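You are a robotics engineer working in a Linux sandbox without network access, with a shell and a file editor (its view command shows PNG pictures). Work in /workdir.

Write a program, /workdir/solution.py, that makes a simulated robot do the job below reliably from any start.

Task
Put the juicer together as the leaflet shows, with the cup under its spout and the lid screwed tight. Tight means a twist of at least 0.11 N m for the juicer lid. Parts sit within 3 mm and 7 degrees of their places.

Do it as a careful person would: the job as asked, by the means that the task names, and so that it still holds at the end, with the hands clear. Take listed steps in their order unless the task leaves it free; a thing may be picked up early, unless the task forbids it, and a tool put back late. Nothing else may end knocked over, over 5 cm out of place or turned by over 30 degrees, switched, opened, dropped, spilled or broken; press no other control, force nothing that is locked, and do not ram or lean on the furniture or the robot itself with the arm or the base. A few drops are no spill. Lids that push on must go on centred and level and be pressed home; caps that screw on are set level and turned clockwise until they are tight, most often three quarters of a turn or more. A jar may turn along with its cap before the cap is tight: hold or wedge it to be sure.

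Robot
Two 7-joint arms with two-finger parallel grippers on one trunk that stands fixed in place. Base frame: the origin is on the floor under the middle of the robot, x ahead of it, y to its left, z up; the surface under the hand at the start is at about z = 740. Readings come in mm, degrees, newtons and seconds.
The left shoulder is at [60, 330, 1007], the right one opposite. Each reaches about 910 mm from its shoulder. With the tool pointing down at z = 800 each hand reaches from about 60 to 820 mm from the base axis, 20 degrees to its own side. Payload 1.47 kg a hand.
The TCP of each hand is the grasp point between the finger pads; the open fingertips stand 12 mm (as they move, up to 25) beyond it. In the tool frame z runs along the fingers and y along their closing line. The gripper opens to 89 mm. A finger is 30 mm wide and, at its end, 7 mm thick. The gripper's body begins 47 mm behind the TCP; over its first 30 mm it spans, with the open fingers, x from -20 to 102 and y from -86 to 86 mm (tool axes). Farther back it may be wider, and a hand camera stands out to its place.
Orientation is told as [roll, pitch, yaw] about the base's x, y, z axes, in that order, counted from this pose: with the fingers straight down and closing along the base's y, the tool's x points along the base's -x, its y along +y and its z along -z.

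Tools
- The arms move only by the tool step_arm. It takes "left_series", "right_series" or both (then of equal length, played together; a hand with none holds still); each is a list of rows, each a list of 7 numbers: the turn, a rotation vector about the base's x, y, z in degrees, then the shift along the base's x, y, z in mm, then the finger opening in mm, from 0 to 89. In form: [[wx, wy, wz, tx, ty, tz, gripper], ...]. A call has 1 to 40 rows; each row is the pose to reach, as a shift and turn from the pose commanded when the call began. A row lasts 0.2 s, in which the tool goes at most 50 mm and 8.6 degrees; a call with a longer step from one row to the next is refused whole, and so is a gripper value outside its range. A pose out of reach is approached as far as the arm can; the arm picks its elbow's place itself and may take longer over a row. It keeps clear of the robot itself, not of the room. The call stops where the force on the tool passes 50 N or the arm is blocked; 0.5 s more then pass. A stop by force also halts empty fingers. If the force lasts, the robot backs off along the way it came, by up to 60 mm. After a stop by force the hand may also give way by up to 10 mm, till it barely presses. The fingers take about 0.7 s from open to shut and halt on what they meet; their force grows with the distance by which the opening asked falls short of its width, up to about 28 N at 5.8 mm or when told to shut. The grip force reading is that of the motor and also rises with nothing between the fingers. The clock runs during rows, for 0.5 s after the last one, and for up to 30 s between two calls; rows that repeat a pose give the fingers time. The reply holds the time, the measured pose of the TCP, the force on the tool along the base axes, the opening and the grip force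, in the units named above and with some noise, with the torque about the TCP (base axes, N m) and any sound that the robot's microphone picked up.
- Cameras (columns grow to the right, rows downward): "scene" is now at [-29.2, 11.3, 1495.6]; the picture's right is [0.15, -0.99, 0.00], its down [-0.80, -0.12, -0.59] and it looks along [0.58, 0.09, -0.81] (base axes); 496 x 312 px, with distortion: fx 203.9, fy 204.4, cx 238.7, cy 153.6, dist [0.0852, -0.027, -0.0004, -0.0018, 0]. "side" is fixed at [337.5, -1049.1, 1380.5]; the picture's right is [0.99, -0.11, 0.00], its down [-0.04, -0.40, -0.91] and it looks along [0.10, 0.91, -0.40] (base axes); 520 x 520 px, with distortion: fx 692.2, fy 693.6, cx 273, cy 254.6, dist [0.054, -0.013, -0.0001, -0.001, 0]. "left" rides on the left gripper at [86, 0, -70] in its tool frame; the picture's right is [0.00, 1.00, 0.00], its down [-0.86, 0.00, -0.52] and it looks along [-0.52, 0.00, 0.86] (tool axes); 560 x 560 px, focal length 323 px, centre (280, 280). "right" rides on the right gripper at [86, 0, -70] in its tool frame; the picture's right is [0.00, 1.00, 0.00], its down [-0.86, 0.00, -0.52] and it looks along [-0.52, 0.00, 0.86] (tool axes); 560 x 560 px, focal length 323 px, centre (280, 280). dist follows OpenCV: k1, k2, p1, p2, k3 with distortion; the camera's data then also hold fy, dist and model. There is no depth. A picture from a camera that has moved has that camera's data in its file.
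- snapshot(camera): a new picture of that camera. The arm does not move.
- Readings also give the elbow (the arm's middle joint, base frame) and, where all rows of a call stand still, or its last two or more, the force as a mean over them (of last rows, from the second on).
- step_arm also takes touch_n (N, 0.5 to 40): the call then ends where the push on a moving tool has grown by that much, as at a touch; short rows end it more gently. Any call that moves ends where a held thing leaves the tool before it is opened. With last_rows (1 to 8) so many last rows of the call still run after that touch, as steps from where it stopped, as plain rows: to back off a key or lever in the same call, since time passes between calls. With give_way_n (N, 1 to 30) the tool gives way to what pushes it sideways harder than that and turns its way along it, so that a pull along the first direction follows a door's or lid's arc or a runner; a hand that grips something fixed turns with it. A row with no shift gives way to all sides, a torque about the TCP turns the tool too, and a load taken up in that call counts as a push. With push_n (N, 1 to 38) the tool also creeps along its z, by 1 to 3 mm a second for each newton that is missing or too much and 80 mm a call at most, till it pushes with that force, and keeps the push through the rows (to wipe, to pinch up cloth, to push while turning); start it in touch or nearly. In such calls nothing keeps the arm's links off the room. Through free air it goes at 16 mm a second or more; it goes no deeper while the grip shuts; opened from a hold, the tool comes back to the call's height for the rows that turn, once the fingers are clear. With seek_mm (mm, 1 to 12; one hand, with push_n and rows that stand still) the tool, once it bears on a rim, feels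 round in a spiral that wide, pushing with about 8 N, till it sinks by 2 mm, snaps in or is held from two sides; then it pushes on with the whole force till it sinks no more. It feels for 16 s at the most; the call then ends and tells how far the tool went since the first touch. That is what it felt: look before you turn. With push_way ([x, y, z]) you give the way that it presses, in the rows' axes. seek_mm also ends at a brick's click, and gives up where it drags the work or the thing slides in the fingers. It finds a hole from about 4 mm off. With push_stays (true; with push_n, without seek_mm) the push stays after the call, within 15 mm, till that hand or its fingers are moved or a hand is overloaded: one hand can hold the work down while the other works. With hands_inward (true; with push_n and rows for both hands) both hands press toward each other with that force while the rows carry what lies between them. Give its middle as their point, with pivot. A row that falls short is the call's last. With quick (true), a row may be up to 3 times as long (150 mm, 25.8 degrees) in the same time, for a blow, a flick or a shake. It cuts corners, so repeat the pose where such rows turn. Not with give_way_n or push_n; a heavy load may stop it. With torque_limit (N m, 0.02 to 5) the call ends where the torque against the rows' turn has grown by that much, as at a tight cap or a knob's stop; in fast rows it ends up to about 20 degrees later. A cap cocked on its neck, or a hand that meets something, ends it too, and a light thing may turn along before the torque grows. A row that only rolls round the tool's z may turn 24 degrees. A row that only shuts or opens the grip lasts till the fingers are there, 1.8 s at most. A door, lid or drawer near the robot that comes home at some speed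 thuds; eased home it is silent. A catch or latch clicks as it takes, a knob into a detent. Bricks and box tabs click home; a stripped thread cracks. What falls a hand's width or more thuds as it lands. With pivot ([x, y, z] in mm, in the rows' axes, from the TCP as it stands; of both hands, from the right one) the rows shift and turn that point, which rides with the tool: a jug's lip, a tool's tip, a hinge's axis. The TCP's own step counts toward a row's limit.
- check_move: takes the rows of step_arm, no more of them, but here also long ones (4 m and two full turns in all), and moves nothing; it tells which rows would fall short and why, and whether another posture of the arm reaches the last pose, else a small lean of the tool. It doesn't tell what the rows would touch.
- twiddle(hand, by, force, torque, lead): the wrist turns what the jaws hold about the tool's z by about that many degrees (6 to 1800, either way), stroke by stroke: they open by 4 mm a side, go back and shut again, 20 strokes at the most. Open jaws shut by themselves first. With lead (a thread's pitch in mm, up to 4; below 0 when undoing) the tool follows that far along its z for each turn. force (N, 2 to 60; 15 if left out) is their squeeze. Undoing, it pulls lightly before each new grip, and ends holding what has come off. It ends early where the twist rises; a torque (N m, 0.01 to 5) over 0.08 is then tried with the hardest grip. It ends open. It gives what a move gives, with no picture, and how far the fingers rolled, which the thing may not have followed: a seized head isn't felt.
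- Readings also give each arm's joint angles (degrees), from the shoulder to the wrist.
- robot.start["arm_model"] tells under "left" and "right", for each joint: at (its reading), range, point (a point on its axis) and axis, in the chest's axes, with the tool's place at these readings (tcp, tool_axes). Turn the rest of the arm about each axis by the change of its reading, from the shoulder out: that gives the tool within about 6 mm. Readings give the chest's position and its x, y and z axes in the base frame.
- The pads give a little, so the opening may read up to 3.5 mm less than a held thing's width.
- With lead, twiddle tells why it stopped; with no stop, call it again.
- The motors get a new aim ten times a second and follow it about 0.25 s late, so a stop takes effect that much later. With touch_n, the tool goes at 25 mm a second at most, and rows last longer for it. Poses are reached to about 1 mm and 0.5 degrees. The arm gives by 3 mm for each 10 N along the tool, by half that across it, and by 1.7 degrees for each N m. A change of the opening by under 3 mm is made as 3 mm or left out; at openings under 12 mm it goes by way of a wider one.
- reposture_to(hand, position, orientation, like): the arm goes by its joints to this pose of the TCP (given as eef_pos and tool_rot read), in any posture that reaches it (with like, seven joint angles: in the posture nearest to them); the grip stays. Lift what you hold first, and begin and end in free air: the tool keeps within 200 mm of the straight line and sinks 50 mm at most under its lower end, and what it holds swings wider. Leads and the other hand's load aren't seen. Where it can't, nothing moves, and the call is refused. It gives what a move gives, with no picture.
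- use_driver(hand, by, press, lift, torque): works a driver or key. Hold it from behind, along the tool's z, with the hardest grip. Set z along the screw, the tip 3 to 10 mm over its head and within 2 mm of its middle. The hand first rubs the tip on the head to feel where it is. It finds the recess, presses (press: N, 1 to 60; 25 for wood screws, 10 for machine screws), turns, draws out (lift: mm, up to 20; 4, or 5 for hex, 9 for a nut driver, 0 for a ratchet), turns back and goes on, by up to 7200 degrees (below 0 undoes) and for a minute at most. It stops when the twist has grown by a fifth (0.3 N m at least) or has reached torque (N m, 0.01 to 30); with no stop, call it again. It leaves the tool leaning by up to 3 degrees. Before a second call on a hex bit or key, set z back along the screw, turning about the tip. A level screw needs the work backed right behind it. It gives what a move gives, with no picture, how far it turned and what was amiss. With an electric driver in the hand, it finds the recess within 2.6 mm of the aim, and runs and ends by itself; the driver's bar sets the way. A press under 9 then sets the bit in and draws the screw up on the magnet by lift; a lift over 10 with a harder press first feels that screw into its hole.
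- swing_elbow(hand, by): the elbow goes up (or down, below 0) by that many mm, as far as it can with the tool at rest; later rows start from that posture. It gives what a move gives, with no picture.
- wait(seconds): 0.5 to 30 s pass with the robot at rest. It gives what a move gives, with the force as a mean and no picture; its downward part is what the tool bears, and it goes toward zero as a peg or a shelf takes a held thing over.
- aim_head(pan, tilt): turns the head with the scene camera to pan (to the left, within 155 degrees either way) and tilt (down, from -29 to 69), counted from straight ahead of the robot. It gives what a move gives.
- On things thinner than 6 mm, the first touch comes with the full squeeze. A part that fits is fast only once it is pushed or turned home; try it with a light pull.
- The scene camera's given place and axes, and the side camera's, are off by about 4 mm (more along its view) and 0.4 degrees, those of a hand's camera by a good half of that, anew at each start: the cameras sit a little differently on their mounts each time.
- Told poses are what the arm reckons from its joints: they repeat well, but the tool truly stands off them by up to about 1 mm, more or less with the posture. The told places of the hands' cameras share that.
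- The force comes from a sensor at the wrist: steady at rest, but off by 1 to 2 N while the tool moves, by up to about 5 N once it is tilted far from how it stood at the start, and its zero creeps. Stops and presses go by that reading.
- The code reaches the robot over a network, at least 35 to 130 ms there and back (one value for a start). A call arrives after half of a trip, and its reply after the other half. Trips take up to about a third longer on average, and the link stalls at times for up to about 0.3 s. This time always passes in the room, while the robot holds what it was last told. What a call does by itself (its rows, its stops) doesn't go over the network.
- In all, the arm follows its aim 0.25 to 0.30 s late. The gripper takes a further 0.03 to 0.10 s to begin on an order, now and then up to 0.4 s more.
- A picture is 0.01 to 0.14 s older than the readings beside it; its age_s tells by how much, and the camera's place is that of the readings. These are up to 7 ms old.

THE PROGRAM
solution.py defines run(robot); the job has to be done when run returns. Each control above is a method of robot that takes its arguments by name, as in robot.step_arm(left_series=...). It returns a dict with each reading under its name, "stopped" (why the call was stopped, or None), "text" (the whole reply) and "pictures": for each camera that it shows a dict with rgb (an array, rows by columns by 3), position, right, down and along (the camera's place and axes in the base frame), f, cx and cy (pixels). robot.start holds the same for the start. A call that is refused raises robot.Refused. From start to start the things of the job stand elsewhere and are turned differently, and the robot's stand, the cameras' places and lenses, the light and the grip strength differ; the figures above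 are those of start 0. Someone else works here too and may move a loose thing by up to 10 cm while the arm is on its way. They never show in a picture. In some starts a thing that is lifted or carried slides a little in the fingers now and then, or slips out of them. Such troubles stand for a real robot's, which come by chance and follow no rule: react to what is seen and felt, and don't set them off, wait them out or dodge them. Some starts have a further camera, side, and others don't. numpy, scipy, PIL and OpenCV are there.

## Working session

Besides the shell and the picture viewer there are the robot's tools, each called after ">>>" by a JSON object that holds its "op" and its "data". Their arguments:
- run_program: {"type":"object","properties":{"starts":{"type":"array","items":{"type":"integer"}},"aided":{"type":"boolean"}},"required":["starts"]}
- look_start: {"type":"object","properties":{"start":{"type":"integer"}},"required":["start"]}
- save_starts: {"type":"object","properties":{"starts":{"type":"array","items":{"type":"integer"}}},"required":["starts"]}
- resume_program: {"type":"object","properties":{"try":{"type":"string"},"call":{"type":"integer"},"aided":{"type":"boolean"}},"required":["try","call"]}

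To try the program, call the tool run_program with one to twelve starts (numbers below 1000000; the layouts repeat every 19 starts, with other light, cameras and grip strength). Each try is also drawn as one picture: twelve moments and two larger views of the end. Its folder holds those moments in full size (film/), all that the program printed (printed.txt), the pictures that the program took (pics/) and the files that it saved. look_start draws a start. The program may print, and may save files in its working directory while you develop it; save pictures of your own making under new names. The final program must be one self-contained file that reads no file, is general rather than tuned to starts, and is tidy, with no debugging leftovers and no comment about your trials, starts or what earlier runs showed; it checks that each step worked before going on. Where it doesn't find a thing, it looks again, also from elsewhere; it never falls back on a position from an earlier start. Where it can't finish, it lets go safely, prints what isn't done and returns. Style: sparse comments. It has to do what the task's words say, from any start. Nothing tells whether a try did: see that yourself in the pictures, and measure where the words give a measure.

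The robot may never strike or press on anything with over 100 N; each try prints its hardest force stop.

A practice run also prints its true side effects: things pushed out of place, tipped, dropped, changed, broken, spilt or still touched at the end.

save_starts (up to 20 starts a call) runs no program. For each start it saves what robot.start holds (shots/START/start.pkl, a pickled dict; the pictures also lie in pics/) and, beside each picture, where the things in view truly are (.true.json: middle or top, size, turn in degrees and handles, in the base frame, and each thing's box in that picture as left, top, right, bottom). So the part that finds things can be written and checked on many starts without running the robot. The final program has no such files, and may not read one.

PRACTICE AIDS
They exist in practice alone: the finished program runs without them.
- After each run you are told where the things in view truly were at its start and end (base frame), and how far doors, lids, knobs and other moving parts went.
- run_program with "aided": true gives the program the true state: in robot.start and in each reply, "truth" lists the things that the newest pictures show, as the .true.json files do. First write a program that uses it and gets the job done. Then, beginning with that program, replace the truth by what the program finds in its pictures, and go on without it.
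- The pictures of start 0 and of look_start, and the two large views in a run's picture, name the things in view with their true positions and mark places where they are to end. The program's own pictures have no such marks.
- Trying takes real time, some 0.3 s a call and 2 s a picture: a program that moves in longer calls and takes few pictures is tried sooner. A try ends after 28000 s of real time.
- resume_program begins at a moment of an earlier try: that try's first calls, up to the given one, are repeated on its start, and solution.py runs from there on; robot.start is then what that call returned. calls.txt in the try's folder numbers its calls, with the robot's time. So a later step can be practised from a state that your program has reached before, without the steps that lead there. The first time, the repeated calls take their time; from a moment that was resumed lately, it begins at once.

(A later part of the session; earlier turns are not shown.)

```bash
cd /workdir && cat src/35_find.py src/40_arm.py
```

```text
# ---------------------------------------------------------------- finding things

CELL = 2.0
PLACES = grid(np.arange(80, 960, CELL), np.arange(-680, 740, CELL), [TABLE]).reshape(440, -1, 3)
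TABLE_COLOUR = (1, 1, 1)


def gather(field, inner, outer, pattern=np.ones_like):
    """The field's mean on an annulus around each place, weighted by a pattern of the angle."""
    x, y = np.meshgrid(*[span(outer + 2 * CELL, CELL)] * 2)
    radius = np.hypot(x, y)
    weight = np.exp(-((radius - np.clip(radius, inner, outer)) / CELL) ** 2)
    return cv2.filter2D(field, -1, weight / weight.sum() * pattern(2 * atan(y, x)), borderType=cv2.BORDER_CONSTANT)


def peaks(score, count, spacing, least):
    for _ in range(count):
        if score.max() < least:
            return
        place = PLACES[highest(score)]
        score = score * (length(PLACES - place) > spacing)
        yield place


def tipped(point, place, leans, step):
    """Poses that bring the point to the place, leaning every way."""
    return [upright(place, yaw) @ frame(axes=turn((0, angle, 0))) @ frame(-point)
            for angle in leans for yaw in (range(0, 360, step) if angle else [0])]


def turn_to_key(view, part, pose, reach=16):
    """Turns the pose about its axis to where the part's key shows, if it has one."""
    if not part.key:
        return pose
    return view.best_of(part.key_shape, [pose @ upright(ORIGIN, yaw) for yaw in span(reach, 2)], ORIGIN[None], 0.7)


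def close_in(view, shape, pose, pivot, depth):
    """Fits a pose that may be off by a centimetre and ten degrees, and in height by the depth."""
    def around(pose, scale):
        poses = [pose @ turn_about(pivot, vector) for vector in scale * grid(span(12, 6), span(12, 6), [0])]
        return view.ranked(shape, poses, scale * grid(span(15, 3), span(15, 3), span(depth, 6)), blur=1.5 * scale)

    starts = [pose, *(around(rough, 0.35)[0] for rough in [pose, *around(pose, 1.0)[:5]])]
    return best_fit(view.refine(shape, start, [4, 4, 1 + depth / 3, 4, 4, 4], pivot=pivot) for start in starts)


def measure(view, part, pose):
    """The part's pose in a close view, from a rough one."""
    sunk = 0 if part.on_table(pose) else part.sunk
    pivot = (sunk + part.body.height) / 2 * UP
    fit = close_in(view, Above(part.body, sunk), pose, pivot, depth=12)
    if part.key:
        fit = view.refine(part.shape, turn_to_key(view, part, fit.pose), [1, 1, 1, 1, 1, 2], pivot=pivot)
    return fit


def find_standing(view, part):
    """Poses of the part upright on the table, from where its rings and its colour show."""
    rings = 0
    for radius, z in part.marks:
        uv = view.project(PLACES + z * UP)
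        field = grain(*gradients(sample(view.tone, uv)), view.faint) * sample(view.free, uv)[..., None]
        rings += gather(field[..., 0], radius, radius, cos) + gather(field[..., 1], radius, radius, sin)
    inner, outer, z = part.patch
    colour = gather(view.likeness(PLACES + z * UP, part.colour), inner, outer)
    for place in peaks(np.maximum(rings, 0) / len(part.marks) * colour, count=3, spacing=12, least=0.04):
        pose = view.best_of(part.body, [upright(place)], grid(span(4, 1), span(4, 1), [0]))
        yield view.refine(part.body, pose, [3, 3, 1, 0, 0, 0]).pose


def find_tipped(view, part, leans):
    """Poses of the part on the table at about one of the leans, from where its outline and its colour show."""
    body, level, guesses = part.body, PLACES + part.body.radius * UP, []
    colour = (view.likeness(level, part.colour) - body.opaque * view.likeness(level, TABLE_COLOUR)).clip(0)
    colour = gather(colour, 0, 0.7 * body.radius).clip(0)
    for x, y in grid(np.arange(30, PLACES.shape[0] - 30, 60), np.arange(30, PLACES.shape[1] - 30, 60)).astype(int):
        tile = np.s_[x - 30:x + 30:2, y - 30:y + 30:2]
        if colour[tile].max() > 0.15 * colour.max():
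            poses = [part.resting(pose) for pose in tipped(body.middle, PLACES[x, y], leans, 12)]
            shifts = PLACES[tile].reshape(-1, 3) - PLACES[x, y]
            scores = view.agreement(body, poses, shifts, blur=1.5) * colour[tile].ravel() ** 0.5
            i, j = highest(scores)
            guesses.append((scores.max(), shifted(poses[i], shifts[j])))
    for _, pose in sorted(guesses, key=lambda guess: -guess[0])[:4]:
        either_way = (turn_about(part.middle(pose), yaw * UP) @ pose for yaw in (0, 180))
        yield best_fit(close_in(view, body, start, body.middle, depth=0) for start in either_way).pose


def find_perched(view, part, seat):
    """Poses of the part in its seat, or askew on top of it."""
    shape, pivot = Above(part.body, part.sunk), (part.sunk + part.body.height) / 2 * UP
    shifts = grid(span(56, 4), span(56, 4), np.arange(0, 80, 8))
    yield close_in(view, shape, seat, pivot, depth=12).pose
    for leans in ((0, 12), (24, 36)):
        pose = view.best_of(shape, tipped(pivot, apply(seat, pivot), leans, 20), shifts, blur=2.0)
        yield close_in(view, shape, pose, pivot, depth=12).pose
    if part is AUGER:
        poses = [seat @ upright(ORIGIN, yaw) @ WEDGED for yaw in range(0, 360, 5)]
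        pose = view.best_of(shape, poses, grid(span(4, 1), span(4, 1), [0]), blur=0.7)
        yield view.refine(shape, pose, [1, 1, 0.3, 1, 1, 3], pivot=pivot).pose


def merit(view, part, pose):
    """How well the part's edges and colour show at about that pose, from 0 to 1."""
    fit = view.refine(part.shape if part.on_table(pose) else part.top, pose, [2, 2, 2, 1, 1, 1], pivot=part.body.middle)
    inner, outer, z = part.patch
    patch = np.vstack([circle(radius, z, 24)[0] for radius in np.linspace(inner, outer, 5)[1:]])
    return fit.support * view.likeness(apply(fit.pose, patch), part.colour).mean() ** 0.5


class Sighting:
    """A pose at which a part seems to be, with its merits in the view that found it and in others."""

    def __init__(self, view, part, pose):
        self.part, self.pose, self.eye, self.share = part, pose, view.eye, 1.0
        if part.key:
            self.pose = view.refine(part.shape, turn_to_key(view, part, pose, 180), [2, 2, 1, 0, 0, 3]).pose
            key = view.refine(part.key_shape, self.pose, [0.3, 0.3, 0.3, 0, 0, 0.3], reaches=(1.5,))
            self.share = 0.5 + 0.5 * min(1.0, key.support * key.count / 22) * min(1.0, key.support / 0.6)
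        self.own, self.others = merit(view, part, self.pose), {}
        self.middle = part.middle(self.pose)

    def rating(self, views):
        for view in views:
            if view not in self.others and length(view.eye - self.eye) > 80:
                self.others[view] = merit(view, self.part, self.pose)
        return self.share * (self.own + sum(sorted(self.others.values())[-2:])) / 3


def right_way_round(view, pose):
    """The cup's pose with its mouth at the proper end, if the view shows the rim's inner edge or its lack."""
    body = CUP.body
    poses = [pose, pose @ turn_about(body.middle, (180, 0, 0))]
    averted, facing = sorted(poses, key=lambda candidate: apply(inverse(candidate), view.eye)[2])
    fitted = view.refine(body, facing, [1, 1, 1, 1, 1, 1], pivot=body.middle).pose
    points, normal = view.outline(Turned(body.profile, [(26.3, 84.1)]), fitted)
    uv = view.project(points)
    rim = view.project(points + 2.3 * across(points - fitted[:3, 3], fitted[:3, 2])) - uv
    plain = (np.abs(dot(rim, normal)) > 2.2) & (sample(view.free, uv) > 0.99)
    offsets, weights = view.nearest_edges(uv, normal, 1.5)
    if plain.sum() < 8:
        return pose
    wall, within = (sample(view.tone, uv + k * rim) for k in (0.4, -1.2))
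    hollow = (weights * (np.abs(offsets) < 1))[plain].mean() > 0.45 or np.median(length(wall - within)[plain]) > 2
    return facing if hollow else averted
# ---------------------------------------------------------------- the arms

SHOULDERS = {"left": np.array([60.0, 330.0, 1007.0]), "right": np.array([60.0, -330.0, 1007.0])}
MIRROR = {"left": 1, "right": -1}
UPPER_ARM, FOREARM = np.array([293.0, 52.5]), np.array([342.5, 77.5])      # along the link, and across it
WRIST_BACK, WRIST_ASIDE, WRIST_RADIUS = 247.0, 76.0, 55.0
STRETCH = 640.0
OPEN = 89.0


def fingertip(gap):
    """How far the fingertips stand beyond the TCP."""
    return np.sqrt(55.0 ** 2 - (gap / 2 - 8.9) ** 2) - 30.0


def hand_blocks(gap):
    """Convex blocks, in the tool frame, that enclose what the hand's camera sees of the hand."""
    half, tip = gap / 2, fingertip(gap)
    finger = grid([-16, 18], [half - 1, half + 8.5], [tip - 46, tip])
    knuckle = np.vstack([grid([-17, 22], [half - 2, half + 22], [tip - 41]),
                         grid([-17, 22], [half - 10, half + 48], [-50])])
    body = grid([-40, 32], [-90, 90], [-47])
    return [finger, knuckle, finger * [1, -1, 1], knuckle * [1, -1, 1], body]


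def hand_points(gap):
    """Points on the outside of the hand and its camera, in the tool frame."""
    half, tip = gap / 2, fingertip(gap)
    side = np.vstack([grid([-15, 0, 15], [half + 8], [tip, tip - 20]),
                      grid([-20, 0, 20], [half + 22], [tip - 44]),
                      grid([-20, 0, 20], [max(half + 42, 56)], [-47])])
    return np.vstack([side, side * [1, -1, 1], grid(span(38, 19), span(44, 22), [-47]),
                      grid([55, 70, 85, 102], span(20, 20), [-54]), grid([108], span(20, 20), [-85]),
                      *(circle(WRIST_RADIUS, z, 12)[0] for z in (-90, -140, -190))])


def withdrawn(tool, by):
    return tool @ frame(-by * UP)


def pointing_down(position, yaw):
    return upright(position, yaw) @ frame(axes=TOOL_DOWN)


class Posture:
    """The arm at a tool pose, or at an array of them, with its elbow over the line from shoulder to wrist."""

    def __init__(self, side, tool):
        axis = tool[..., :3, 2]
        flange = tool[..., :3, 3] - WRIST_BACK * axis - SHOULDERS[side]
        upper, fore, forearm = length(UPPER_ARM), length(FOREARM), heading(bearing(flange))
        for _ in range(4):
            aside = across(forearm, axis)
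            wrist = flange - WRIST_ASIDE * aside
            out, reach, far = heading(bearing(wrist)), length(wrist[..., :2]), length(wrist)
            slope = atan(reach, wrist[..., 2])
            lift = slope - acos((upper ** 2 + far ** 2 - fore ** 2) / (2 * upper * far)) - bearing(UPPER_ARM)
            drop = slope + acos((fore ** 2 + far ** 2 - upper ** 2) / (2 * fore * far)) + bearing(FOREARM)
            forearm = sin(drop)[..., None] * out + cos(drop)[..., None] * UP
        left = np.cross(UP, out)
        self.swing = bearing(wrist)
        self.limb = SHOULDERS[side] + np.stack([wrist - back * forearm for back in range(0, 400, 80)], -2)
        self.twist = -MIRROR[side] * atan(dot(axis, left), dot(axis, np.cross(left, forearm)))
        self.bend = acos(dot(axis, forearm))
        self.roll = MIRROR[side] * atan(dot(aside, tool[..., :3, 1]), dot(aside, tool[..., :3, 0]))
        self.joints = [-MIRROR[side] * self.swing, lift, 0 * lift, drop - lift, self.twist, self.bend, self.roll]
        spare = STRETCH ** 2 - reach ** 2
        self.headroom = np.where(spare > 0, np.sqrt(np.abs(spare)) - wrist[..., 2], -STRETCH)
        self.excess = np.maximum(reach - np.sqrt(np.abs(STRETCH ** 2 - wrist[..., 2] ** 2)), 0)[..., None] * out
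        self.easy = ((np.abs(self.twist) < 110) & (self.bend > 12) & (self.bend < 140) & (np.abs(self.roll) < 158)
                     & (dot(aside, across(forearm, axis)) > 0.99) & (reach > 130)
                     & (length((wrist + SHOULDERS[side] * [0, 2, 0])[..., :2]) > 240))


def straight(start, end, step, turn_step=7.5, spin=0.0):
    """Poses from start to end; spin is the part of the turn that is made about the vertical."""
    rest, shift = turn_between(start, upright(ORIGIN, -spin) @ end), (end - start)[:3, 3]
    count = int(max(length(shift) / step, (abs(spin) + length(rest)) / turn_step)) + 1
    return [frame(start[:3, 3] + s * shift, turn(s * spin * UP) @ turn(s * rest) @ start[:3, :3])
            for s in np.linspace(0, 1, count + 1)[1:]]


def crossing(side, start, end, start_roll, step=30.0):
    """Poses from start over to end, turning the way round that keeps the wrist in its range."""
    first, last = Posture(side, start), Posture(side, end)
    spin = wrap(bearing(end[:3, 1]) - bearing(start[:3, 1]))
    spin += 360 * round((MIRROR[side] * (last.roll - start_roll) + wrap(last.swing - first.swing) - spin) / 360)
    return np.array([start, *straight(start, end, step, spin=spin)])


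def lifted(side, way, height):
    """The poses at that height: lower toward an end that the arm can't reach so high, else drawn in."""
    tops = way[:, 2, 3] + Posture(side, way).headroom.clip(0)
    tops = np.minimum(tops, np.maximum(height, way[:, 2, 3]))
    way = at_height(way, np.maximum(np.minimum(tops, height), np.linspace(tops[0], tops[-1], len(way))))
    return shifted(way, -Posture(side, way).excess)


class Arm:
    """One arm with its gripper and camera."""

    def __init__(self, robot, side, readings):
        self.robot, self.side, self.readings = robot, side, readings
        self.aim = self.pose
        self.opening = OPEN
        self.mount = CAMERA_MOUNT
        self.hold = None
        self.parked = False

    def read(self, name):
        return self.readings[f"{self.side}_{name}"]

    @property
    def pose(self):
        axes = Rotation.from_euler("xyz", self.read("tool_rot"), degrees=True).as_matrix()
        return frame(self.read("eef_pos"), axes @ TOOL_DOWN)

    @property
    def roll(self):
        return self.read("joint angles")[6]

    def headroom(self, tool):
        return float(Posture(self.side, tool).headroom)

    def call(self, control, **arguments):
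        try:
            reply = getattr(self.robot, control)(**arguments)
        except self.robot.Refused as refusal:
            raise Trouble(f"{control} was refused: {refusal}") from None
        self.readings.update(reply)
        if self.hold and "left the tool" in (reply.get("stopped") or ""):
            part, self.hold, self.aim = self.hold.part, None, self.pose
            raise Trouble(f"the {part.name} slipped out of the fingers")
        return reply

    def arrived(self, goal):
        """Takes note of where the last call has left the arm's aim."""
        miss, twist = length((self.pose - goal)[:3, 3]), length(turn_between(self.pose, goal))
        self.aim = goal if miss < 1.5 and twist < 1.2 and not self.readings["stopped"] else self.pose
        return miss < 4 and twist < 3 and not self.readings["stopped"]

    def follow(self, poses, **limits):
        """Goes through the poses, and tells whether it got to the last."""
        self.parked = False
        for first in range(0, len(poses), 20):
            batch = poses[first:first + 20]
            rows = [[*turn_between(self.aim, pose), *(pose - self.aim)[:3, 3], self.opening] for pose in batch]
            self.call("step_arm", **{f"{self.side}_series": np.round(rows, 3).tolist()}, **limits)
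            if not self.arrived(batch[-1]):
                return False
        return True

    def move(self, goal, step=30.0):
        for _ in range(2):
            if self.follow(straight(self.aim, goal, step)):
                return
            if self.readings["stopped"]:
                raise Trouble(f"the {self.side} arm was stopped")
        raise Trouble(f"the {self.side} arm can't reach")

    def feel(self, goal, newtons=5, step=5.0):
        """Goes slowly till it touches, and tells whether it got there; a jolt of the arm can feel like a touch."""
        left = length((goal - self.aim)[:3, 3])
        for _ in range(3):
            self.follow(straight(self.aim, goal, step), touch_n=newtons)
            before, left = left, length((goal - self.aim)[:3, 3])
            if left < 4 or left > before - 2:
                break
        return left < 4

    def rise(self, by, step=30.0):
        room = min(by, self.headroom(self.aim))
        if room > 1:
            self.move(shifted(self.aim, room * UP), step)

    def withdraw(self, by, step=30.0):
        self.follow([pose for pose in straight(self.aim, withdrawn(self.aim, by), step) if self.headroom(pose) > 0])

    def press(self, newtons, **options):
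        self.call("step_arm", **{f"{self.side}_series": [[0, 0, 0, 0, 0, 0, self.opening]] * 4},
                  push_n=newtons, push_way=[0, 0, -1], **options)
        self.aim = self.pose

    def twiddle(self, **options):
        reply = self.call("twiddle", hand=self.side, **options)
        self.aim = self.pose
        return reply

    def set_fingers(self, opening):
        self.opening = float(opening)
        self.follow([self.aim] * 2)

    def raise_elbow(self, goal):
        angles = Rotation.from_matrix(goal[:3, :3] @ TOOL_DOWN).as_euler("xyz", degrees=True)
        self.call("reposture_to", hand=self.side, position=goal[:3, 3].tolist(), orientation=angles.tolist(),
                  like=[float(angle) for angle in Posture(self.side, goal).joints])
        if not self.arrived(goal):
            raise Trouble(f"the {self.side} arm did not get into its posture")

    def get_to(self, corners, step):
        """Goes by the corners, or by the joints where the arm's posture doesn't allow that."""
        if not self.follow([pose for a, b in zip([self.aim, *corners], corners) for pose in straight(a, b, step, 8)]):
            if self.readings["stopped"]:
                raise Trouble(f"the {self.side} arm was stopped")
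            self.raise_elbow(corners[-1])

    def cross(self, goal, height):
        """Rises to the height, unless it is higher already, and goes over to above the goal."""
        height = max(height, self.aim[2, 3])
        way = crossing(self.side, self.aim, goal, self.roll, step=30 if self.hold else 36)
        way = lifted(self.side, way, height)
        if way[0, 2, 3] > self.aim[2, 3] + 1:
            self.get_to([way[0]], step=30)
        self.get_to(way[1:], step=45)
        if abs(self.read("joint angles")[2]) > 20 and not self.hold:
            self.raise_elbow(way[-1])

    def view(self, picture):
        view = View(picture, self.pose @ self.mount)
        for block in hand_blocks(self.read("finger_gap")):
            view.hide(apply(self.pose, block))
        return view

    def picture(self):
        self.call("wait", seconds=0.5)
        return self.call("snapshot", camera=self.side)["pictures"][self.side]

    def look(self):
        return self.view(self.picture())
```

```bash
cd /workdir && cat src/50_plan.py src/60_job.py
```

```text
# ---------------------------------------------------------------- planning

YAWS = np.arange(0, 360, 10)
TURNS = np.array([upright(ORIGIN, yaw) for yaw in YAWS])
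HOVER, NEAR = 60.0, 30.0
PAD_DEPTH, HALF_FINGER = 10.0, 15.0
NEVER = 1e6


def outside(points, places):
    """How far the points lie outside the area that the places span."""
    corners = cv2.convexHull(np.float32(places))[:, 0]
    normals = unit((np.roll(corners, -1, 0) - corners)[:, ::-1] * [1, -1])
    return dot(points[..., None, :2] - corners, normals).max(-1)


def columns(part, pose):
    """Upright columns that enclose a thing, as x, y, radius and top."""
    discs = [(0, radius, z) for radius, z in part.body.profile]
    discs += {MOTOR: [(0, 14, 152), (0, 85, 12), (90, 66, 14)], BOWL: [(85, 22, 18)]}.get(part, [])
    return [np.insert(apply(pose, (x, 0, z)) + radius * sin(lean(pose)) * UP, 2, radius) for x, radius, z in discs]


@dataclass
class Room:
    """What stands on the table, and the places where the table is known to have been free."""
    columns: np.ndarray
    places: list

    def beside(self, points):
        return length(points[..., None, :2] - self.columns[:, :2]) - self.columns[:, 2]

    def clearance(self, points):
        return np.maximum(self.beside(points), points[..., 2:] - self.columns[:, 3]).min(-1, initial=NEVER)

    def gap(self, points, posture):
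        """The least clearance of the hand's points and the forearm, whose place is less certain."""
        return np.minimum(self.clearance(points).min(-1), self.clearance(posture.limb).min(-1) - 1.4 * WRIST_RADIUS)

    def top(self, points, margin, least=TABLE):
        return np.where(self.beside(points) < margin, self.columns[:, 3], least).max(-1, initial=least)

    def around(self, pose):
        """The room without what the pose stands on or in."""
        return Room(self.columns[self.beside(pose[:3, 3]) > 0], self.places + [pose[:2, 3]])

    def drop_to(self, pose):
        """The way down to the pose from just over what it stands in."""
        return max(25.0, self.top(pose[:3, 3], 0) + 8 - pose[2, 3])

    def strays(self, points):
        """How far points reach into the unknown, less an allowance for their height."""
        beyond = outside(points, self.places + [shoulder[:2] for shoulder in SHOULDERS.values()])
        return (beyond - 0.6 * (points[..., 2] - TABLE)).max(-1)

    def free_spots(self, part):
        """Places with room for the part, some way apart, those within best reach of both arms first."""
        spots = grid(np.arange(200, 900, 20), np.arange(-600, 600, 20), [TABLE])
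        spare = self.beside(spots).min(1) - part.body.radius - 15
        far = np.max([length((spots - shoulder)[:, :2]) for shoulder in SHOULDERS.values()], axis=0)
        chosen = []
        for i in np.argsort(np.maximum(far, 550) - np.minimum(spare, 60)):
            if spare[i] > 0 and outside(spots[i], self.places) < -10 and all(length(spots[i] - s) > 50 for s in chosen):
                chosen.append(spots[i])
        return chosen


@dataclass
class Hold:
    part: Part
    grip: Grip
    tool: np.ndarray            # the tool's pose in the part's frame

    @property
    def points(self):
        """The hand and its load, in the tool frame."""
        return np.vstack([hand_points(self.grip.width), apply(inverse(self.tool), self.part.cloud)])

    def at(self, goal):
        """The tool's pose that stands the part at the goal."""
        tilted = frame(axes=turn(self.grip.slack * unit(np.cross(UP, self.tool[:3, 2]))))
        middle = apply(tilted, self.part.body.middle) * [1, 1, 0]
        return goal @ self.part.resting(shifted(tilted, -middle), floor=0) @ self.tool

    def stand_off(self, tool):
        """The tool drawn aside far enough for its camera to see past the part."""
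        return shifted(tool, -(40.0 if self.part.body.radius > 40 else 0.0) * heading(bearing(tool[..., :3, 0])))


def holds(part, grip):
    for tilt in grip.tilts:
        axes = turn((0, tilt, 0)) @ TOOL_DOWN
        pads = grip.tips + PAD_DEPTH * cos(tilt) + HALF_FINGER * abs(sin(tilt))
        tcp = frame((-np.sign(tilt) * grip.aside, 0, PAD_DEPTH - fingertip(grip.width)))
        for offset, roll in sorted({(grip.offset, grip.roll), (-grip.offset, -grip.roll)}):
            yield Hold(part, grip, turn_about(part.body.middle, (roll, 0, 0)) @ frame((0, offset, pads), axes) @ tcp)


def strain(side, grip, stages, room):
    """What speaks against each of the ways to work; stages holds their tool poses, the lowest first."""
    arm = Posture(side, stages)
    points = apply(stages, hand_points(max(grip.ready, grip.hold)))
    gap = room.gap(points, arm).min(0)
    floor, stray = points[0, ..., 2].min(-1) - TABLE, room.strays(points[0])
    cost = (0.4 * np.maximum(25 - gap, 0) + 0.2 * np.maximum(15 - floor, 0) + 0.06 * np.maximum(stray + 40, 0)
            + 0.03 * np.maximum(80 - arm.headroom.min(0), 0) + 0.1 * np.maximum(np.abs(arm.roll).max(0) - 125, 0)
            + 0.2 * np.maximum(30 - arm.bend.min(0), 0) + 0.12 * (180 - lean(stages[0])))
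    return np.where((arm.easy & (arm.headroom > 0)).all(0) & (gap > 4) & (floor > 4) & (stray < 60), cost, NEVER)


def takings(side, hold, source, room):
    """The tool poses and costs of taking the part, for each turn about its axis."""
    tools = source @ TURNS @ hold.tool
    return tools, strain(side, hold.grip, np.array([tools, withdrawn(tools, HOVER)]), room.around(source))


def placings(side, hold, goal, room):
    """The tool poses and costs of putting the part at the goal, for each turn about its axis."""
    tools = hold.at(goal @ TURNS)
    over = shifted(tools, room.drop_to(goal) * UP)
    stages = np.array([tools, over, hold.stand_off(over), withdrawn(tools, NEAR)])
    costs = strain(side, hold.grip, stages, room.around(goal))
    if hold.part.on_table(goal):
        poses = tools @ inverse(hold.tool)
        load, top_averted = apply(poses, hold.part.cloud), poses[:, 0, 2]
        fits = (room.clearance(load).min(-1) > 8) & (room.strays(load) < 40)
        costs = np.where(fits, costs + 10 * top_averted, NEVER)
    return tools, costs


def cruise_height(way, points, room):
    """The TCP's height at which the points pass well over all that stands on the way, or may stand there."""
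    points = apply(at_height(way, 0), points)
    return (room.top(points, margin=40, least=LOOSE_TOP) + 30 - points[..., 2]).max()


def way_is_clear(side, hold, start, end, room):
    way = crossing(side, start, end, Posture(side, start).roll)
    way = lifted(side, way, cruise_height(way, hold.points, room))
    arm = Posture(side, way)
    return arm.easy.all() and room.gap(apply(way, hold.points), arm).min() > 4


@dataclass
class Transfer:
    cost: float
    side: str
    hold: Hold
    goal: np.ndarray


def plan_transfer(part, grip, source, goal, room):
    """The cheapest way to take the part to the goal with one hand, if there is any."""
    plans = []
    for side in HANDS:
        for hold in holds(part, grip):
            takes, take_costs = takings(side, hold, source, room)
            if take_costs.min() >= NEVER:
                continue
            puts, put_costs = placings(side, hold, goal, room)
            turns = wrap(bearing(puts[:, :3, 1]) - bearing(takes[:, :3, 1])[:, None])
            costs = take_costs[:, None] + put_costs + 0.005 * np.abs(turns)
            if part.key:
                key_from_camera = np.abs(wrap(YAWS + bearing(apply(hold.tool, CAMERA_MOUNT[:3, 3]))))
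                costs += 0.3 * np.maximum(key_from_camera - 50, 0)[:, None]
            if part.key and lean(source) < FALLEN:
                costs = np.where(np.eye(len(YAWS)), costs, NEVER)
            plans += [Transfer(costs[i, j], side, replace(hold, tool=TURNS[i] @ hold.tool), goal @ TURNS[j - i])
                      for i, j in np.argwhere(costs < NEVER) if j % 3 == 0 or j == costs[i].argmin()]
    for plan in sorted(plans, key=lambda plan: plan.cost)[:80]:
        hold = plan.hold
        if way_is_clear(plan.side, hold, source @ hold.tool, hold.stand_off(hold.at(plan.goal)), room):
            return plan
    return None


def relay_grips(part, source):
    """The grips to choose from, in rounds; a fallen part that can't be stood up is first laid in the open."""
    if lean(source) < FALLEN:
        return [[replace(part.grip, tilts=span(30, 10))]]
    if is_wedged(part, source):
        return [[SHAFT_END]]
    usual = replace(part.grip, tilts=span(40 if part.grip.offset or part.grip.inside else 90, 10))
    if not part.waist:
        return [[usual]]
    return [[usual] if part.waist.roll else [usual, part.waist], [replace(part.waist, slack=part.rests[0])]]


def plan_relay(part, source, seat, room):
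    """A way to bring the part to a free place from which it can be taken to its seat."""
    spots = (upright(place, bearing(seat[:3, 0])) for place in room.free_spots(part)[:20])
    spots = list(islice((spot for spot in spots if plan_transfer(part, part.grip, spot, seat, room)), 6))
    for grips in relay_grips(part, source):
        plans = [plan for grip in grips for spot in spots if (plan := plan_transfer(part, grip, source, spot, room))]
        if plans:
            return min(plans, key=lambda plan: plan.cost)
    return None
# ---------------------------------------------------------------- the job

LOOKOUT_HEIGHT = 1130.0
LOOKOUTS = (("left", 480, 400, -90), ("left", 480, 120, -90), ("right", 480, -360, 90), ("right", 480, -80, 100),
            ("right", 480, -100, -90), ("right", 520, -330, -45), ("right", 450, -200, 180),
            ("left", 480, 200, 90), ("left", 520, 330, 45), ("left", 450, 200, 180))
PARKING = {"left": (320, 480, 1120), "right": (320, -480, 1120)}
SURE, PLAUSIBLE = 0.48, 0.33
PROPPED = (22, 42, 62)
GOES = 12
THREAD_DEPTH, THREAD_LEAD, TIGHT = 4.0, 3.0, 0.2


class Job:
    def __init__(self, robot):
        self.start = robot.start
        readings = {"stopped": None, **robot.start}
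        self.arms = {side: Arm(robot, side, readings) for side in HANDS}
        self.working = self.arms["left"]
        self.where = {}
        self.placed = []
        self.places = []
        self.lid_turned = False

    # ---- what is known

    def seat(self, part):
        return self.where[MOTOR] @ frame(part.seat)

    def poses(self):
        return {**self.where, **{part: self.seat(part) for part in self.placed}}

    def room(self, without=None):
        return Room(np.array([column for part, pose in self.poses().items() if part is not without
                              for column in columns(part, pose)]).reshape(-1, 4), self.places)

    def stack(self):
        """The shape of the motor with what has been put on it."""
        parts = [(part.shape, np.array(part.seat, float)) for part in (MOTOR, *self.placed)]
        return Group([member for member in parts if member[0] is not CUP.body],
                     screens=[member for member in parts if member[0] is CUP.body])

    # ---- getting about

    def travel(self, arm, goal):
        """Goes to above the goal, well over what stands on the way."""
        way = crossing(arm.side, arm.aim, goal, arm.roll)
        if arm.hold:
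            arm.cross(goal, cruise_height(way, arm.hold.points, self.room(arm.hold.part)))
        else:
            arm.cross(goal, max(goal[2, 3], TABLE + 200, cruise_height(way, hand_points(OPEN), self.room())))

    def park(self, arm):
        if not arm.parked:
            spots = upright(PARKING[arm.side]) @ TURNS @ pointing_down(ORIGIN, 0)
            self.travel(arm, spots[np.abs(Posture(arm.side, spots).roll - np.clip(arm.roll, -110, 110)).argmin()])
            arm.parked = True

    def arm(self, side):
        """The arm of that side, with the other one out of its way."""
        for other in self.arms.values():
            if other.side != side:
                self.park(other)
        self.working = self.arms[side]
        return self.working

    # ---- searching

    def go_to_lookout(self, side, tool):
        arm = self.arm(side)
        arm.opening = OPEN
        self.travel(arm, tool)
        return arm

    def lookout_for(self, target, eyes):
        """The hand and tool pose from which the target shows well, and not as from those eyes."""
        options = []
        for side, shoulder in SHOULDERS.items():
            for yaw in YAWS[::3]:
                out = (target - 30 * heading(yaw) - shoulder)[:2]
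                place = shoulder[:2] + unit(out) * np.clip(length(out), 260, 570)
                tool = pointing_down((*place, LOOKOUT_HEIGHT), yaw)
                eye, arm = apply(tool, CAMERA_MOUNT[:3, 3]), Posture(side, tool)
                off_centre = acos(unit(target - eye) @ tool[:3, :3] @ (-sin(20), 0, cos(20)))
                hidden = self.room().clearance(np.linspace(target, eye, 20)[3:]).min() < 0
                novelty = min([200, *(length(eye - other) for other in eyes)])
                cost = off_centre + 30 * hidden - 0.4 * novelty + 0.03 * abs(arm.roll - self.arms[side].roll)
                if arm.easy:
                    options.append((cost + 12 * (side != self.working.side), side, tool))
        return min(options, key=lambda option: option[0])[1:]

    def sort_out(self, sightings, views):
        """The best rated sighting of each part that isn't in the place of some other thing."""
        taken, found = list(self.poses().items()), {}
        for seen in sorted(sightings, key=lambda seen: -seen.rating(views)):
            part = seen.part
            clashes = any(length((seen.middle - other.middle(pose))[:2]) < max(part.body.radius, other.body.radius)
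                          for other, pose in taken if other.on_table(pose) and part.on_table(seen.pose))
            if part not in found and not clashes:
                found[part] = seen
                taken.append((part, seen.pose))
        return found

    def survey(self, wanted, finders, at_hand=(), hints=()):
        """Looks from one place after another till each wanted part has shown well from three of them."""
        at_hand, hints, rounds = list(at_hand), list(hints), list(LOOKOUTS)
        views, sightings, followed = [], [], []
        while at_hand or hints or rounds:
            if at_hand:
                view = at_hand.pop()
            elif hints:
                view = self.go_to_lookout(*self.lookout_for(hints.pop(0), [view.eye for view in views])).look()
            else:
                side, x, y, yaw = rounds.pop(0)
                view = self.go_to_lookout(side, pointing_down((x, y, LOOKOUT_HEIGHT), yaw)).look()
            views.append(view)
            new = [Sighting(view, part, pose) for part in wanted for finder in finders for pose in finder(view, part)]
            sightings += [seen for seen in new if seen.own * seen.share > PLAUSIBLE]
            found = self.sort_out(sightings, views)
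            missing = [part for part in wanted if part not in found or found[part].rating(views) < SURE]
            if not missing:
                break
            fresh = [seen for seen in sightings if sum(length(seen.middle - place) < 30 for place in followed) < 2]
            leads = self.sort_out(fresh, views)
            if not at_hand and not hints and len(followed) < 8 and all(part in leads for part in missing):
                followed.append(leads[missing[0]].middle)
                hints.append(followed[-1])
        for part, seen in found.items():
            on_table = part.on_table(seen.pose)
            if seen.rating(views) > (SURE if on_table and lean(seen.pose) > 10 else PLAUSIBLE):
                self.where[part] = part.resting(seen.pose) if on_table else seen.pose

    def search(self, part, near):
        """Looks for a part that has fallen or been moved."""
        finders = [find_standing, partial(find_tipped, leans=part.rests), partial(find_tipped, leans=PROPPED)]
        if length((near - self.seat(part)[:3, 3])[:2]) < 160:
            finders.append(partial(find_perched, seat=self.seat(part)))
        near = np.array([*near[:2], self.room().top(near, 0) + 30])
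        self.survey([part], finders, hints=[near, near])

    # ---- measuring

    def calibrate(self):
        for side in HANDS:
            fit = camera_mount(self.start["pictures"][side])
            for _, x, y, yaw in [lookout for lookout in LOOKOUTS if lookout[0] == side][:3]:
                if fit.support > 0.75:
                    break
                arm = self.go_to_lookout(side, pointing_down((x, y, LOOKOUT_HEIGHT), yaw))
                fit = max(fit, camera_mount(arm.picture()), key=lambda candidate: candidate.support)
            self.arms[side].mount = fit.pose

    def locate(self, view, part):
        """The loose part's pose in a close view."""
        expected, fit = self.where[part], None
        if part.on_table(expected) and lean(expected) < 4:
            pose = view.best_of(part.shape, [expected], grid(span(8, 1), span(8, 1), span(4, 2)))
            fit = view.refine(part.shape, turn_to_key(view, part, pose), [3, 3, 1, 0, 0, 3])
        if is_wedged(part, expected):
            fit = view.refine(Above(part.body, SHAFT_END.tips - 2), expected, [0.5, 0.5, 0.2, 0.2, 0.2, 0.5])
        elif fit is None or fit.support < 0.45:
            fit = measure(view, part, expected)
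        if fit.support < 0.38 or fit.count < 20:
            raise Trouble(f"the {part.name} is not where it was")
        pose = right_way_round(view, fit.pose) if part is CUP else fit.pose
        return part.resting(pose) if part.on_table(pose) else pose

    def locate_stack(self, view):
        stack = self.stack()
        top = max(part.seat[2] + part.body.height for part in (MOTOR, *self.placed)) * UP
        for yaws, reach, step in (([0], 5, 1), (span(15, 5), 110, 3)):
            pose = view.best_of(stack, [self.where[MOTOR] @ upright(ORIGIN, yaw) for yaw in yaws],
                                grid(span(reach, step), span(reach, step), [0]))
            fit = view.refine(stack, pose, [2, 2, 1, 0.15, 0.15, step], pivot=top)
            if fit.support >= 0.35:
                self.where[MOTOR] = upright(apply(fit.pose, top) - top, bearing(fit.pose[:3, 0]))
                return
        raise Trouble("the motor is not where it was")

    def check_hold(self, arm, view):
        """Measures how the load lies in the fingers, and takes it out of the view."""
        hold, tool = arm.hold, arm.pose
        part, pads = hold.part, (fingertip(hold.grip.width) - 8) * UP
        fits = []
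        for swings, shifts in (([0], grid(span(2, 1), span(2, 1), span(5, 1))),
                               (span(24, 4), grid(span(10, 2), span(2, 2), np.arange(-8, 21, 2)))):
            poses = [tool @ turn_about(pads, (0, swing, 0)) @ inverse(hold.tool) for swing in swings]
            pose = view.best_of(part.shape, poses, shifts @ tool[:3, :3].T)
            pose = turn_to_key(view, part, pose)
            fits.append(view.refine(part.shape, pose, [1.5, 1.5, 3, 2, 2, 2], pivot=apply(hold.tool, pads)))
        fit = fits[1] if fits[1].support > fits[0].support + 0.08 else fits[0]
        if fit.support < 0.3:
            if hold.grip.inside or arm.read("finger_gap") < 1.5:
                arm.hold = None
            raise Trouble(f"the {part.name} does not show in the fingers")
        hold.tool = inverse(fit.pose) @ tool
        view.hide(apply(fit.pose, 1.02 * part.body.cloud))

    def check_seat(self, view, part, leeway):
        seat = self.seat(part)
        pose = view.best_of(part.top, [self.where[part]], grid(span(3, 1), span(3, 1), span(6, 1)))
        fit = view.refine(part.top, pose, [2, 2, 3, 2, 2, 2], prior=self.where[part], pivot=part.body.height * UP)
        wider = measure(view, part, fit.pose)
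        if wider.support > fit.support + 0.08:
            fit = wider
        if fit.support < 0.35:
            raise Trouble(f"the {part.name} does not show in its place")
        self.where[part] = fit.pose
        miss = part.middle(fit.pose) - part.middle(seat)
        askew = max(lean(fit.pose), abs(wrap(bearing(fit.pose[:3, 0]) - bearing(seat[:3, 0]))) if part.key else 0)
        if length(miss[:2]) > leeway[0] or abs(miss[2]) > leeway[1] or askew > 5:
            print(f"The {part.name} sits {length(miss):.1f} mm and {askew:.0f} degrees off.")
            return False
        return True

    # ---- handling

    def pick(self, side, hold):
        """Takes the part up, unless it turns out to be elsewhere."""
        arm, part, grip = self.arm(side), hold.part, hold.grip
        arm.opening = OPEN
        self.travel(arm, withdrawn(self.where[part] @ hold.tool, HOVER))
        for distance, tolerance in ((HOVER, 10), (NEAR, 3)):
            expected = self.where[part]
            arm.move(withdrawn(expected @ hold.tool, distance), step=distance / 3)
            pose = self.where[part] = self.locate(arm.look(), part)
            miss = length(part.middle(pose) - part.middle(expected))
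            if miss > tolerance or length(turn_between(pose, expected)) > 10:
                return False
            arm.opening = grip.ready
        arm.move(withdrawn(pose @ hold.tool, NEAR), step=10)
        if not arm.feel(pose @ hold.tool):
            raise Trouble(f"the fingers met something over the {part.name}")
        arm.set_fingers(grip.hold)
        if not grip.inside and abs(arm.read("finger_gap") - grip.width) > 4:
            arm.set_fingers(grip.ready)
            raise Trouble(f"the fingers did not close on the {part.name}")
        if part is LID and self.lid_turned:
            self.unscrew(arm)
        arm.hold = replace(hold, tool=inverse(pose) @ arm.pose)
        arm.rise(self.room(part).drop_to(pose) + 15, step=10)
        self.check_hold(arm, arm.look())
        return True

    def tool_for(self, arm, goal):
        """The tool's pose that puts the load at the goal, a round one turned as it hangs."""
        tool = arm.hold.at(goal)
        yaw = 0 if arm.hold.part.key else bearing(arm.aim[:3, 1]) - bearing(tool[:3, 1])
        return turn_about(goal[:3, 3], yaw * UP) @ tool

    def carry(self, arm, goal):
        hold, room = arm.hold, self.room(arm.hold.part)
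        tools, costs = placings(arm.side, hold, goal, room)
        costs += 0.005 * np.abs(Posture(arm.side, tools).roll - arm.roll)
        for i in [0] if hold.part.key else costs.argsort():
            if costs[i] < NEVER and way_is_clear(arm.side, hold, arm.aim, hold.stand_off(tools[i]), room):
                return self.travel(arm, hold.stand_off(tools[i]))
        raise Trouble(f"the {hold.part.name} can't be put down as it is held")

    def lower(self, arm, tool):
        """Lowers the load till it stands; one that is held from inside hangs too loosely to be pressed."""
        arm.feel(shifted(tool, (0 if arm.hold.grip.inside else -2) * UP))

    def is_down(self, arm, goal):
        """Whether the load has reached the goal; a lid there has caught its thread and must not be lifted."""
        def too_high():
            return arm.pose[2, 3] - self.tool_for(arm, goal)[2, 3] > (8 if arm.hold.grip.inside else 2.5)

        if too_high() and arm.hold.part is LID:
            self.check_hold(arm, arm.look())
        return not too_high()

    def let_go(self, arm):
        hold, arm.hold = arm.hold, None
        self.where[hold.part] = arm.pose @ inverse(hold.tool)
        arm.set_fingers(hold.grip.ready)
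        self.back_off(arm)

    def back_off(self, arm):
        arm.withdraw(35, step=7)
        arm.opening = OPEN
        arm.rise(35)

    def insert(self, arm):
        hold, part = arm.hold, arm.hold.part
        for _ in range(6):
            view = arm.look()
            self.check_hold(arm, view)
            self.locate_stack(view)
            goal = shifted(self.seat(part), (THREAD_DEPTH if part is LID else 0) * UP)
            tool = self.tool_for(arm, goal)
            over = shifted(tool, self.room(part).drop_to(goal) * UP)
            aside = hold.stand_off(over)
            spare = np.clip(min(arm.headroom(over), arm.headroom(aside)), 0, 10) * UP
            if arm.aim[2, 3] > over[2, 3] + 35 or apart(arm.aim, aside) > 10:
                arm.move(at_height(aside, max(arm.aim[2, 3], over[2, 3])), step=10)
                arm.feel(shifted(aside, spare), newtons=6)
                continue
            arm.move(shifted(over, spare), step=10)
            self.lower(arm, tool)
            if not hold.grip.inside and not self.is_down(arm, goal):
                arm.press(8, seek_mm=4)
            if self.is_down(arm, goal):
                return
            arm.rise(over[2, 3] + 5 - arm.aim[2, 3], step=8)
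            arm.move(at_height(aside, arm.aim[2, 3]), step=10)
        raise Trouble(f"the {part.name} does not go in")

    def tighten(self, arm):
        arm.press(6)
        self.lid_turned = True
        for _ in range(3):
            reply = arm.twiddle(by=360, force=30, torque=TIGHT, lead=THREAD_LEAD)
            if "torque asked for" in reply["text"]:
                return
        raise Trouble("the lid does not get tight")

    def unscrew(self, arm):
        arm.twiddle(by=-400, force=30, lead=-THREAD_LEAD)
        arm.set_fingers(LID.grip.hold)
        self.lid_turned = False

    def set_down(self, arm, spot):
        part = arm.hold.part
        self.carry(arm, spot)
        self.check_hold(arm, arm.look())
        tool = self.tool_for(arm, spot)
        arm.move(at_height(tool, arm.aim[2, 3]))
        self.lower(arm, tool)
        self.let_go(arm)
        pose = self.where[part]
        self.where[part] = part.resting(pose if lean(pose) > FALLEN else upright(pose[:3, 3], bearing(pose[:3, 0])))

    def attempt(self, part):
        """One go at a step; tells whether the part is now in its place."""
        source, seat, room = self.where[part], self.seat(part), self.room(part)
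        direct = lean(source) < FALLEN and plan_transfer(part, part.grip, source, seat, room)
        plan = direct or plan_relay(part, source, seat, room)
        if not plan:
            raise Trouble(f"no hand can bring the {part.name}")
        if not self.pick(plan.side, plan.hold):
            return False
        arm = self.working
        if not direct:
            self.set_down(arm, plan.goal)
            return False
        self.carry(arm, seat)
        self.insert(arm)
        if part is LID:
            self.tighten(arm)
        self.let_go(arm)
        return self.check_seat(arm.look(), part, part.leeway)

    # ---- when a step goes wrong

    def put_aside(self, arm):
        """Sets the load down on a free place of the table."""
        room = self.room(arm.hold.part)
        for place in room.free_spots(arm.hold.part):
            costs = placings(arm.side, arm.hold, upright(place), room)[1]
            if costs.min() < NEVER:
                return self.set_down(arm, upright(place, YAWS[costs.argmin()]))
        raise Trouble(f"there is no room for the {arm.hold.part.name}")

    def recover(self, part):
        """Frees the hand and finds the part again."""
        arm = self.working
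        if arm.hold:
            return self.put_aside(arm)
        self.where.pop(part, None)
        near = arm.pose[:3, 3]
        self.back_off(arm)
        self.search(part, near)

    def put_in(self, part):
        failed = part not in self.where
        for _ in range(GOES):
            try:
                if failed:
                    self.recover(part)
                if part not in self.where:
                    print(f"The {part.name} is not to be seen.")
                    break
                failed = False
                if self.attempt(part):
                    return
            except Trouble as trouble:
                print(f"Setback: {trouble}.")
                failed = True
        raise Trouble(f"the {part.name} could not be put in")

    def assemble(self):
        self.calibrate()
        first_views = [arm.view(self.start["pictures"][side]) for side, arm in self.arms.items()]
        self.survey(THINGS, [find_standing], first_views)
        if MOTOR not in self.where:
            raise Trouble("the motor is not to be seen")
        self.places = [pose[:2, 3] for pose in self.where.values()]
        for part in STEPS:
            self.put_in(part)
            self.placed.append(part)
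        self.look_over()

    def look_over(self):
        """A last look at the cup, from its own side: it stood in the open through all the other steps."""
        eyes = [apply(self.where[MOTOR], (-50, 0, 460))]
        self.placed.remove(CUP)
        for _ in range(2):
            view = self.go_to_lookout(*self.lookout_for(apply(self.seat(CUP), (40, 0, 0)), eyes)).look()
            self.locate_stack(view)
            self.where[CUP] = self.seat(CUP)
            if self.check_seat(view, CUP, leeway=(7, 7)):
                return self.placed.append(CUP)
            eyes.append(view.eye)

    def clear_hands(self):
        arm = self.working
        if arm.hold:
            arm.feel(at_height(arm.aim, TABLE + arm.aim[2, 3] - apply(arm.aim, arm.hold.points)[:, 2].min()))
            self.let_go(arm)
        self.park(arm)
        for other in self.arms.values():
            self.park(other)


def run(robot):
    job = Job(robot)
    for stage in (job.assemble, job.clear_hands):
        try:
            stage()
        except Trouble as trouble:
            print(f"Stopped: {trouble}.")
    missing = [part.name for part in STEPS if part not in job.placed]
    print(f"Not in place: {', '.join(missing)}." if missing else "The juicer is assembled and its lid is tight.")
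```

```bash
cd /workdir && cat /tmp/t5.py | head -60; echo ----; cat /tmp/t13.py; ls runs | tail -50 | tr '\n' ' '
```

```text
exec(open('/workdir/dev/lib.py').read())
from PIL import Image
np.set_printoptions(precision=2,suppress=True,linewidth=200)
def feats(view,pose):
    body = CUP.body
    poses = [pose, pose @ turn_about(body.middle, (180, 0, 0))]
    averted, facing = sorted(poses, key=lambda c: apply(inverse(c), view.eye)[2])
    fitted = view.refine(body, facing, [1, 1, 1, 1, 1, 1], pivot=body.middle).pose
    points, normal = view.outline(Turned(body.profile, [(26.3, 84.1)]), fitted)
    uv = view.project(points)
    rim = view.project(points + 2.3 * across(points - fitted[:3, 3], fitted[:3, 2])) - uv
    plain = (np.abs(dot(rim, normal)) > 2.2) & (sample(view.free, uv) > 0.99)
    offsets, weights = view.nearest_edges(uv, normal, 1.5)
    sc=(weights * (np.abs(offsets) < 1))[plain].mean() if plain.any() else -1
    def ring(r): return sample(view.tone,view.project(apply(fitted,circle(r,84.2,48)[0])))
    vis=sample(view.free,view.project(apply(fitted,circle(27.4,84.2,48)[0])))>.99
    d=length(ring(27.2)-ring(23.5))[vis]; d2=length(ring(23.5)-ring(19.8))[vis]
    e=unit(apply(inverse(fitted),view.eye)-84*UP)[2]
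    return [facing is pose,plain.sum(),sc,np.median(d),np.median(d2),np.median((ring(27.2)-ring(23.5))[vis,1]),e]
def picview(run,name):
    j=json.load(open(f'/workdir/runs/{run}/pics/{name}.json')); j['rgb']=np.array(Image.open(f'/workdir/runs/{run}/pics/{name}.png').convert('RGB'))
    j={**j,**j.get('camera',{})} if isinstance(j.get('camera'),dict) else j
    v=View(j,told(j)); T=v.camera@inverse(CAMERA_MOUNT)
    for b in hand_blocks(85): v.hide(apply(T,b))
    return v
if __name__=='__main__':
    for n in ('037_right','041_right','047_right','050_right','056_right','063_right','066_right'):
        v=picview('033_start1001',n); f=measure(v,CUP,upright((602,-413,740))); print(n,round(f.support,2),np.array(feats(v,f.pose)))
    for n in ('124_left','134_right','137_right','194_left','197_left'):
        v=picview('033_start1001',n); f=max((measure(v,CUP,p) for p in find_standing(v,CUP)),key=lambda f:f.support); print(n,round(f.support,2),f.pose[:3,3].round(),np.array(feats(v,f.pose)))
    R=[]
    for d in sorted(glob.glob('/workdir/runs/02[2-9]*')+glob.glob('/workdir/runs/030*')):
        r=d.split('/')[-1]
        for n in snaps(r,'pick_cup'):
            v=snapview(r,n)
            if v.d['load']: continue
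            t=v.d['truth'][NAMES['cup']]; f=measure(v,CUP,v.d['where']['cup'])
            if f.support<.45: continue
            x=feats(v,f.pose)
            if t['tilt']==0: R.append(x)
            else: print(r,n,'tilt',t['tilt'],np.array(x))
    R=np.array(R,float); print(len(R)); print(np.percentile(R,[0,2,10,50,90,100],axis=0))
----
import runpy; globals().update(runpy.run_path('/tmp/t5.py',run_name='x'))
j=Job.__new__(Job); ims=[]
for r,n in (('022_start18',9),('022_start18',20),('022_start18',35),('026_start119',9),('026_start119',11)):
    v=snapview(r,n); w=v.d['where']['cup']; j.where={CUP:w}; q=j.locate(v,CUP); t=v.d['truth'][NAMES['cup']]
    print(r,n,'expected',CUP.middle(w),round(lean(w)),'true',t['centre'],t['tilt'],'got',CUP.middle(q),round(lean(q)),np.array(feats(v,q)))
    ims.append(draw(v,CUP.body,q,size=300))
Image.fromarray(np.hstack(ims)).save('/tmp/a.png')
028_start3 029_start1 029_start10 029_start12 029_start13 029_start16 029_start3 029_start5 029_start6 030_start11 030_start14 030_start15 030_start18 030_start2 030_start4 030_start7 030_start9 031_start200 031_start201 031_start202 031_start203 031_start204 031_start205 031_start206 031_start207 031_start208 031_start209 032_start210 032_start211 032_start212 032_start213 032_start214 032_start215 032_start216 032_start217 032_start218 033_start1001 033_start1002 033_start1003 033_start1004 033_start1005 033_start1006 033_start1007 033_start1008 033_start1009 033_start1010 033_start1011 033_start1012 034_start1001 034_start1004 
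```

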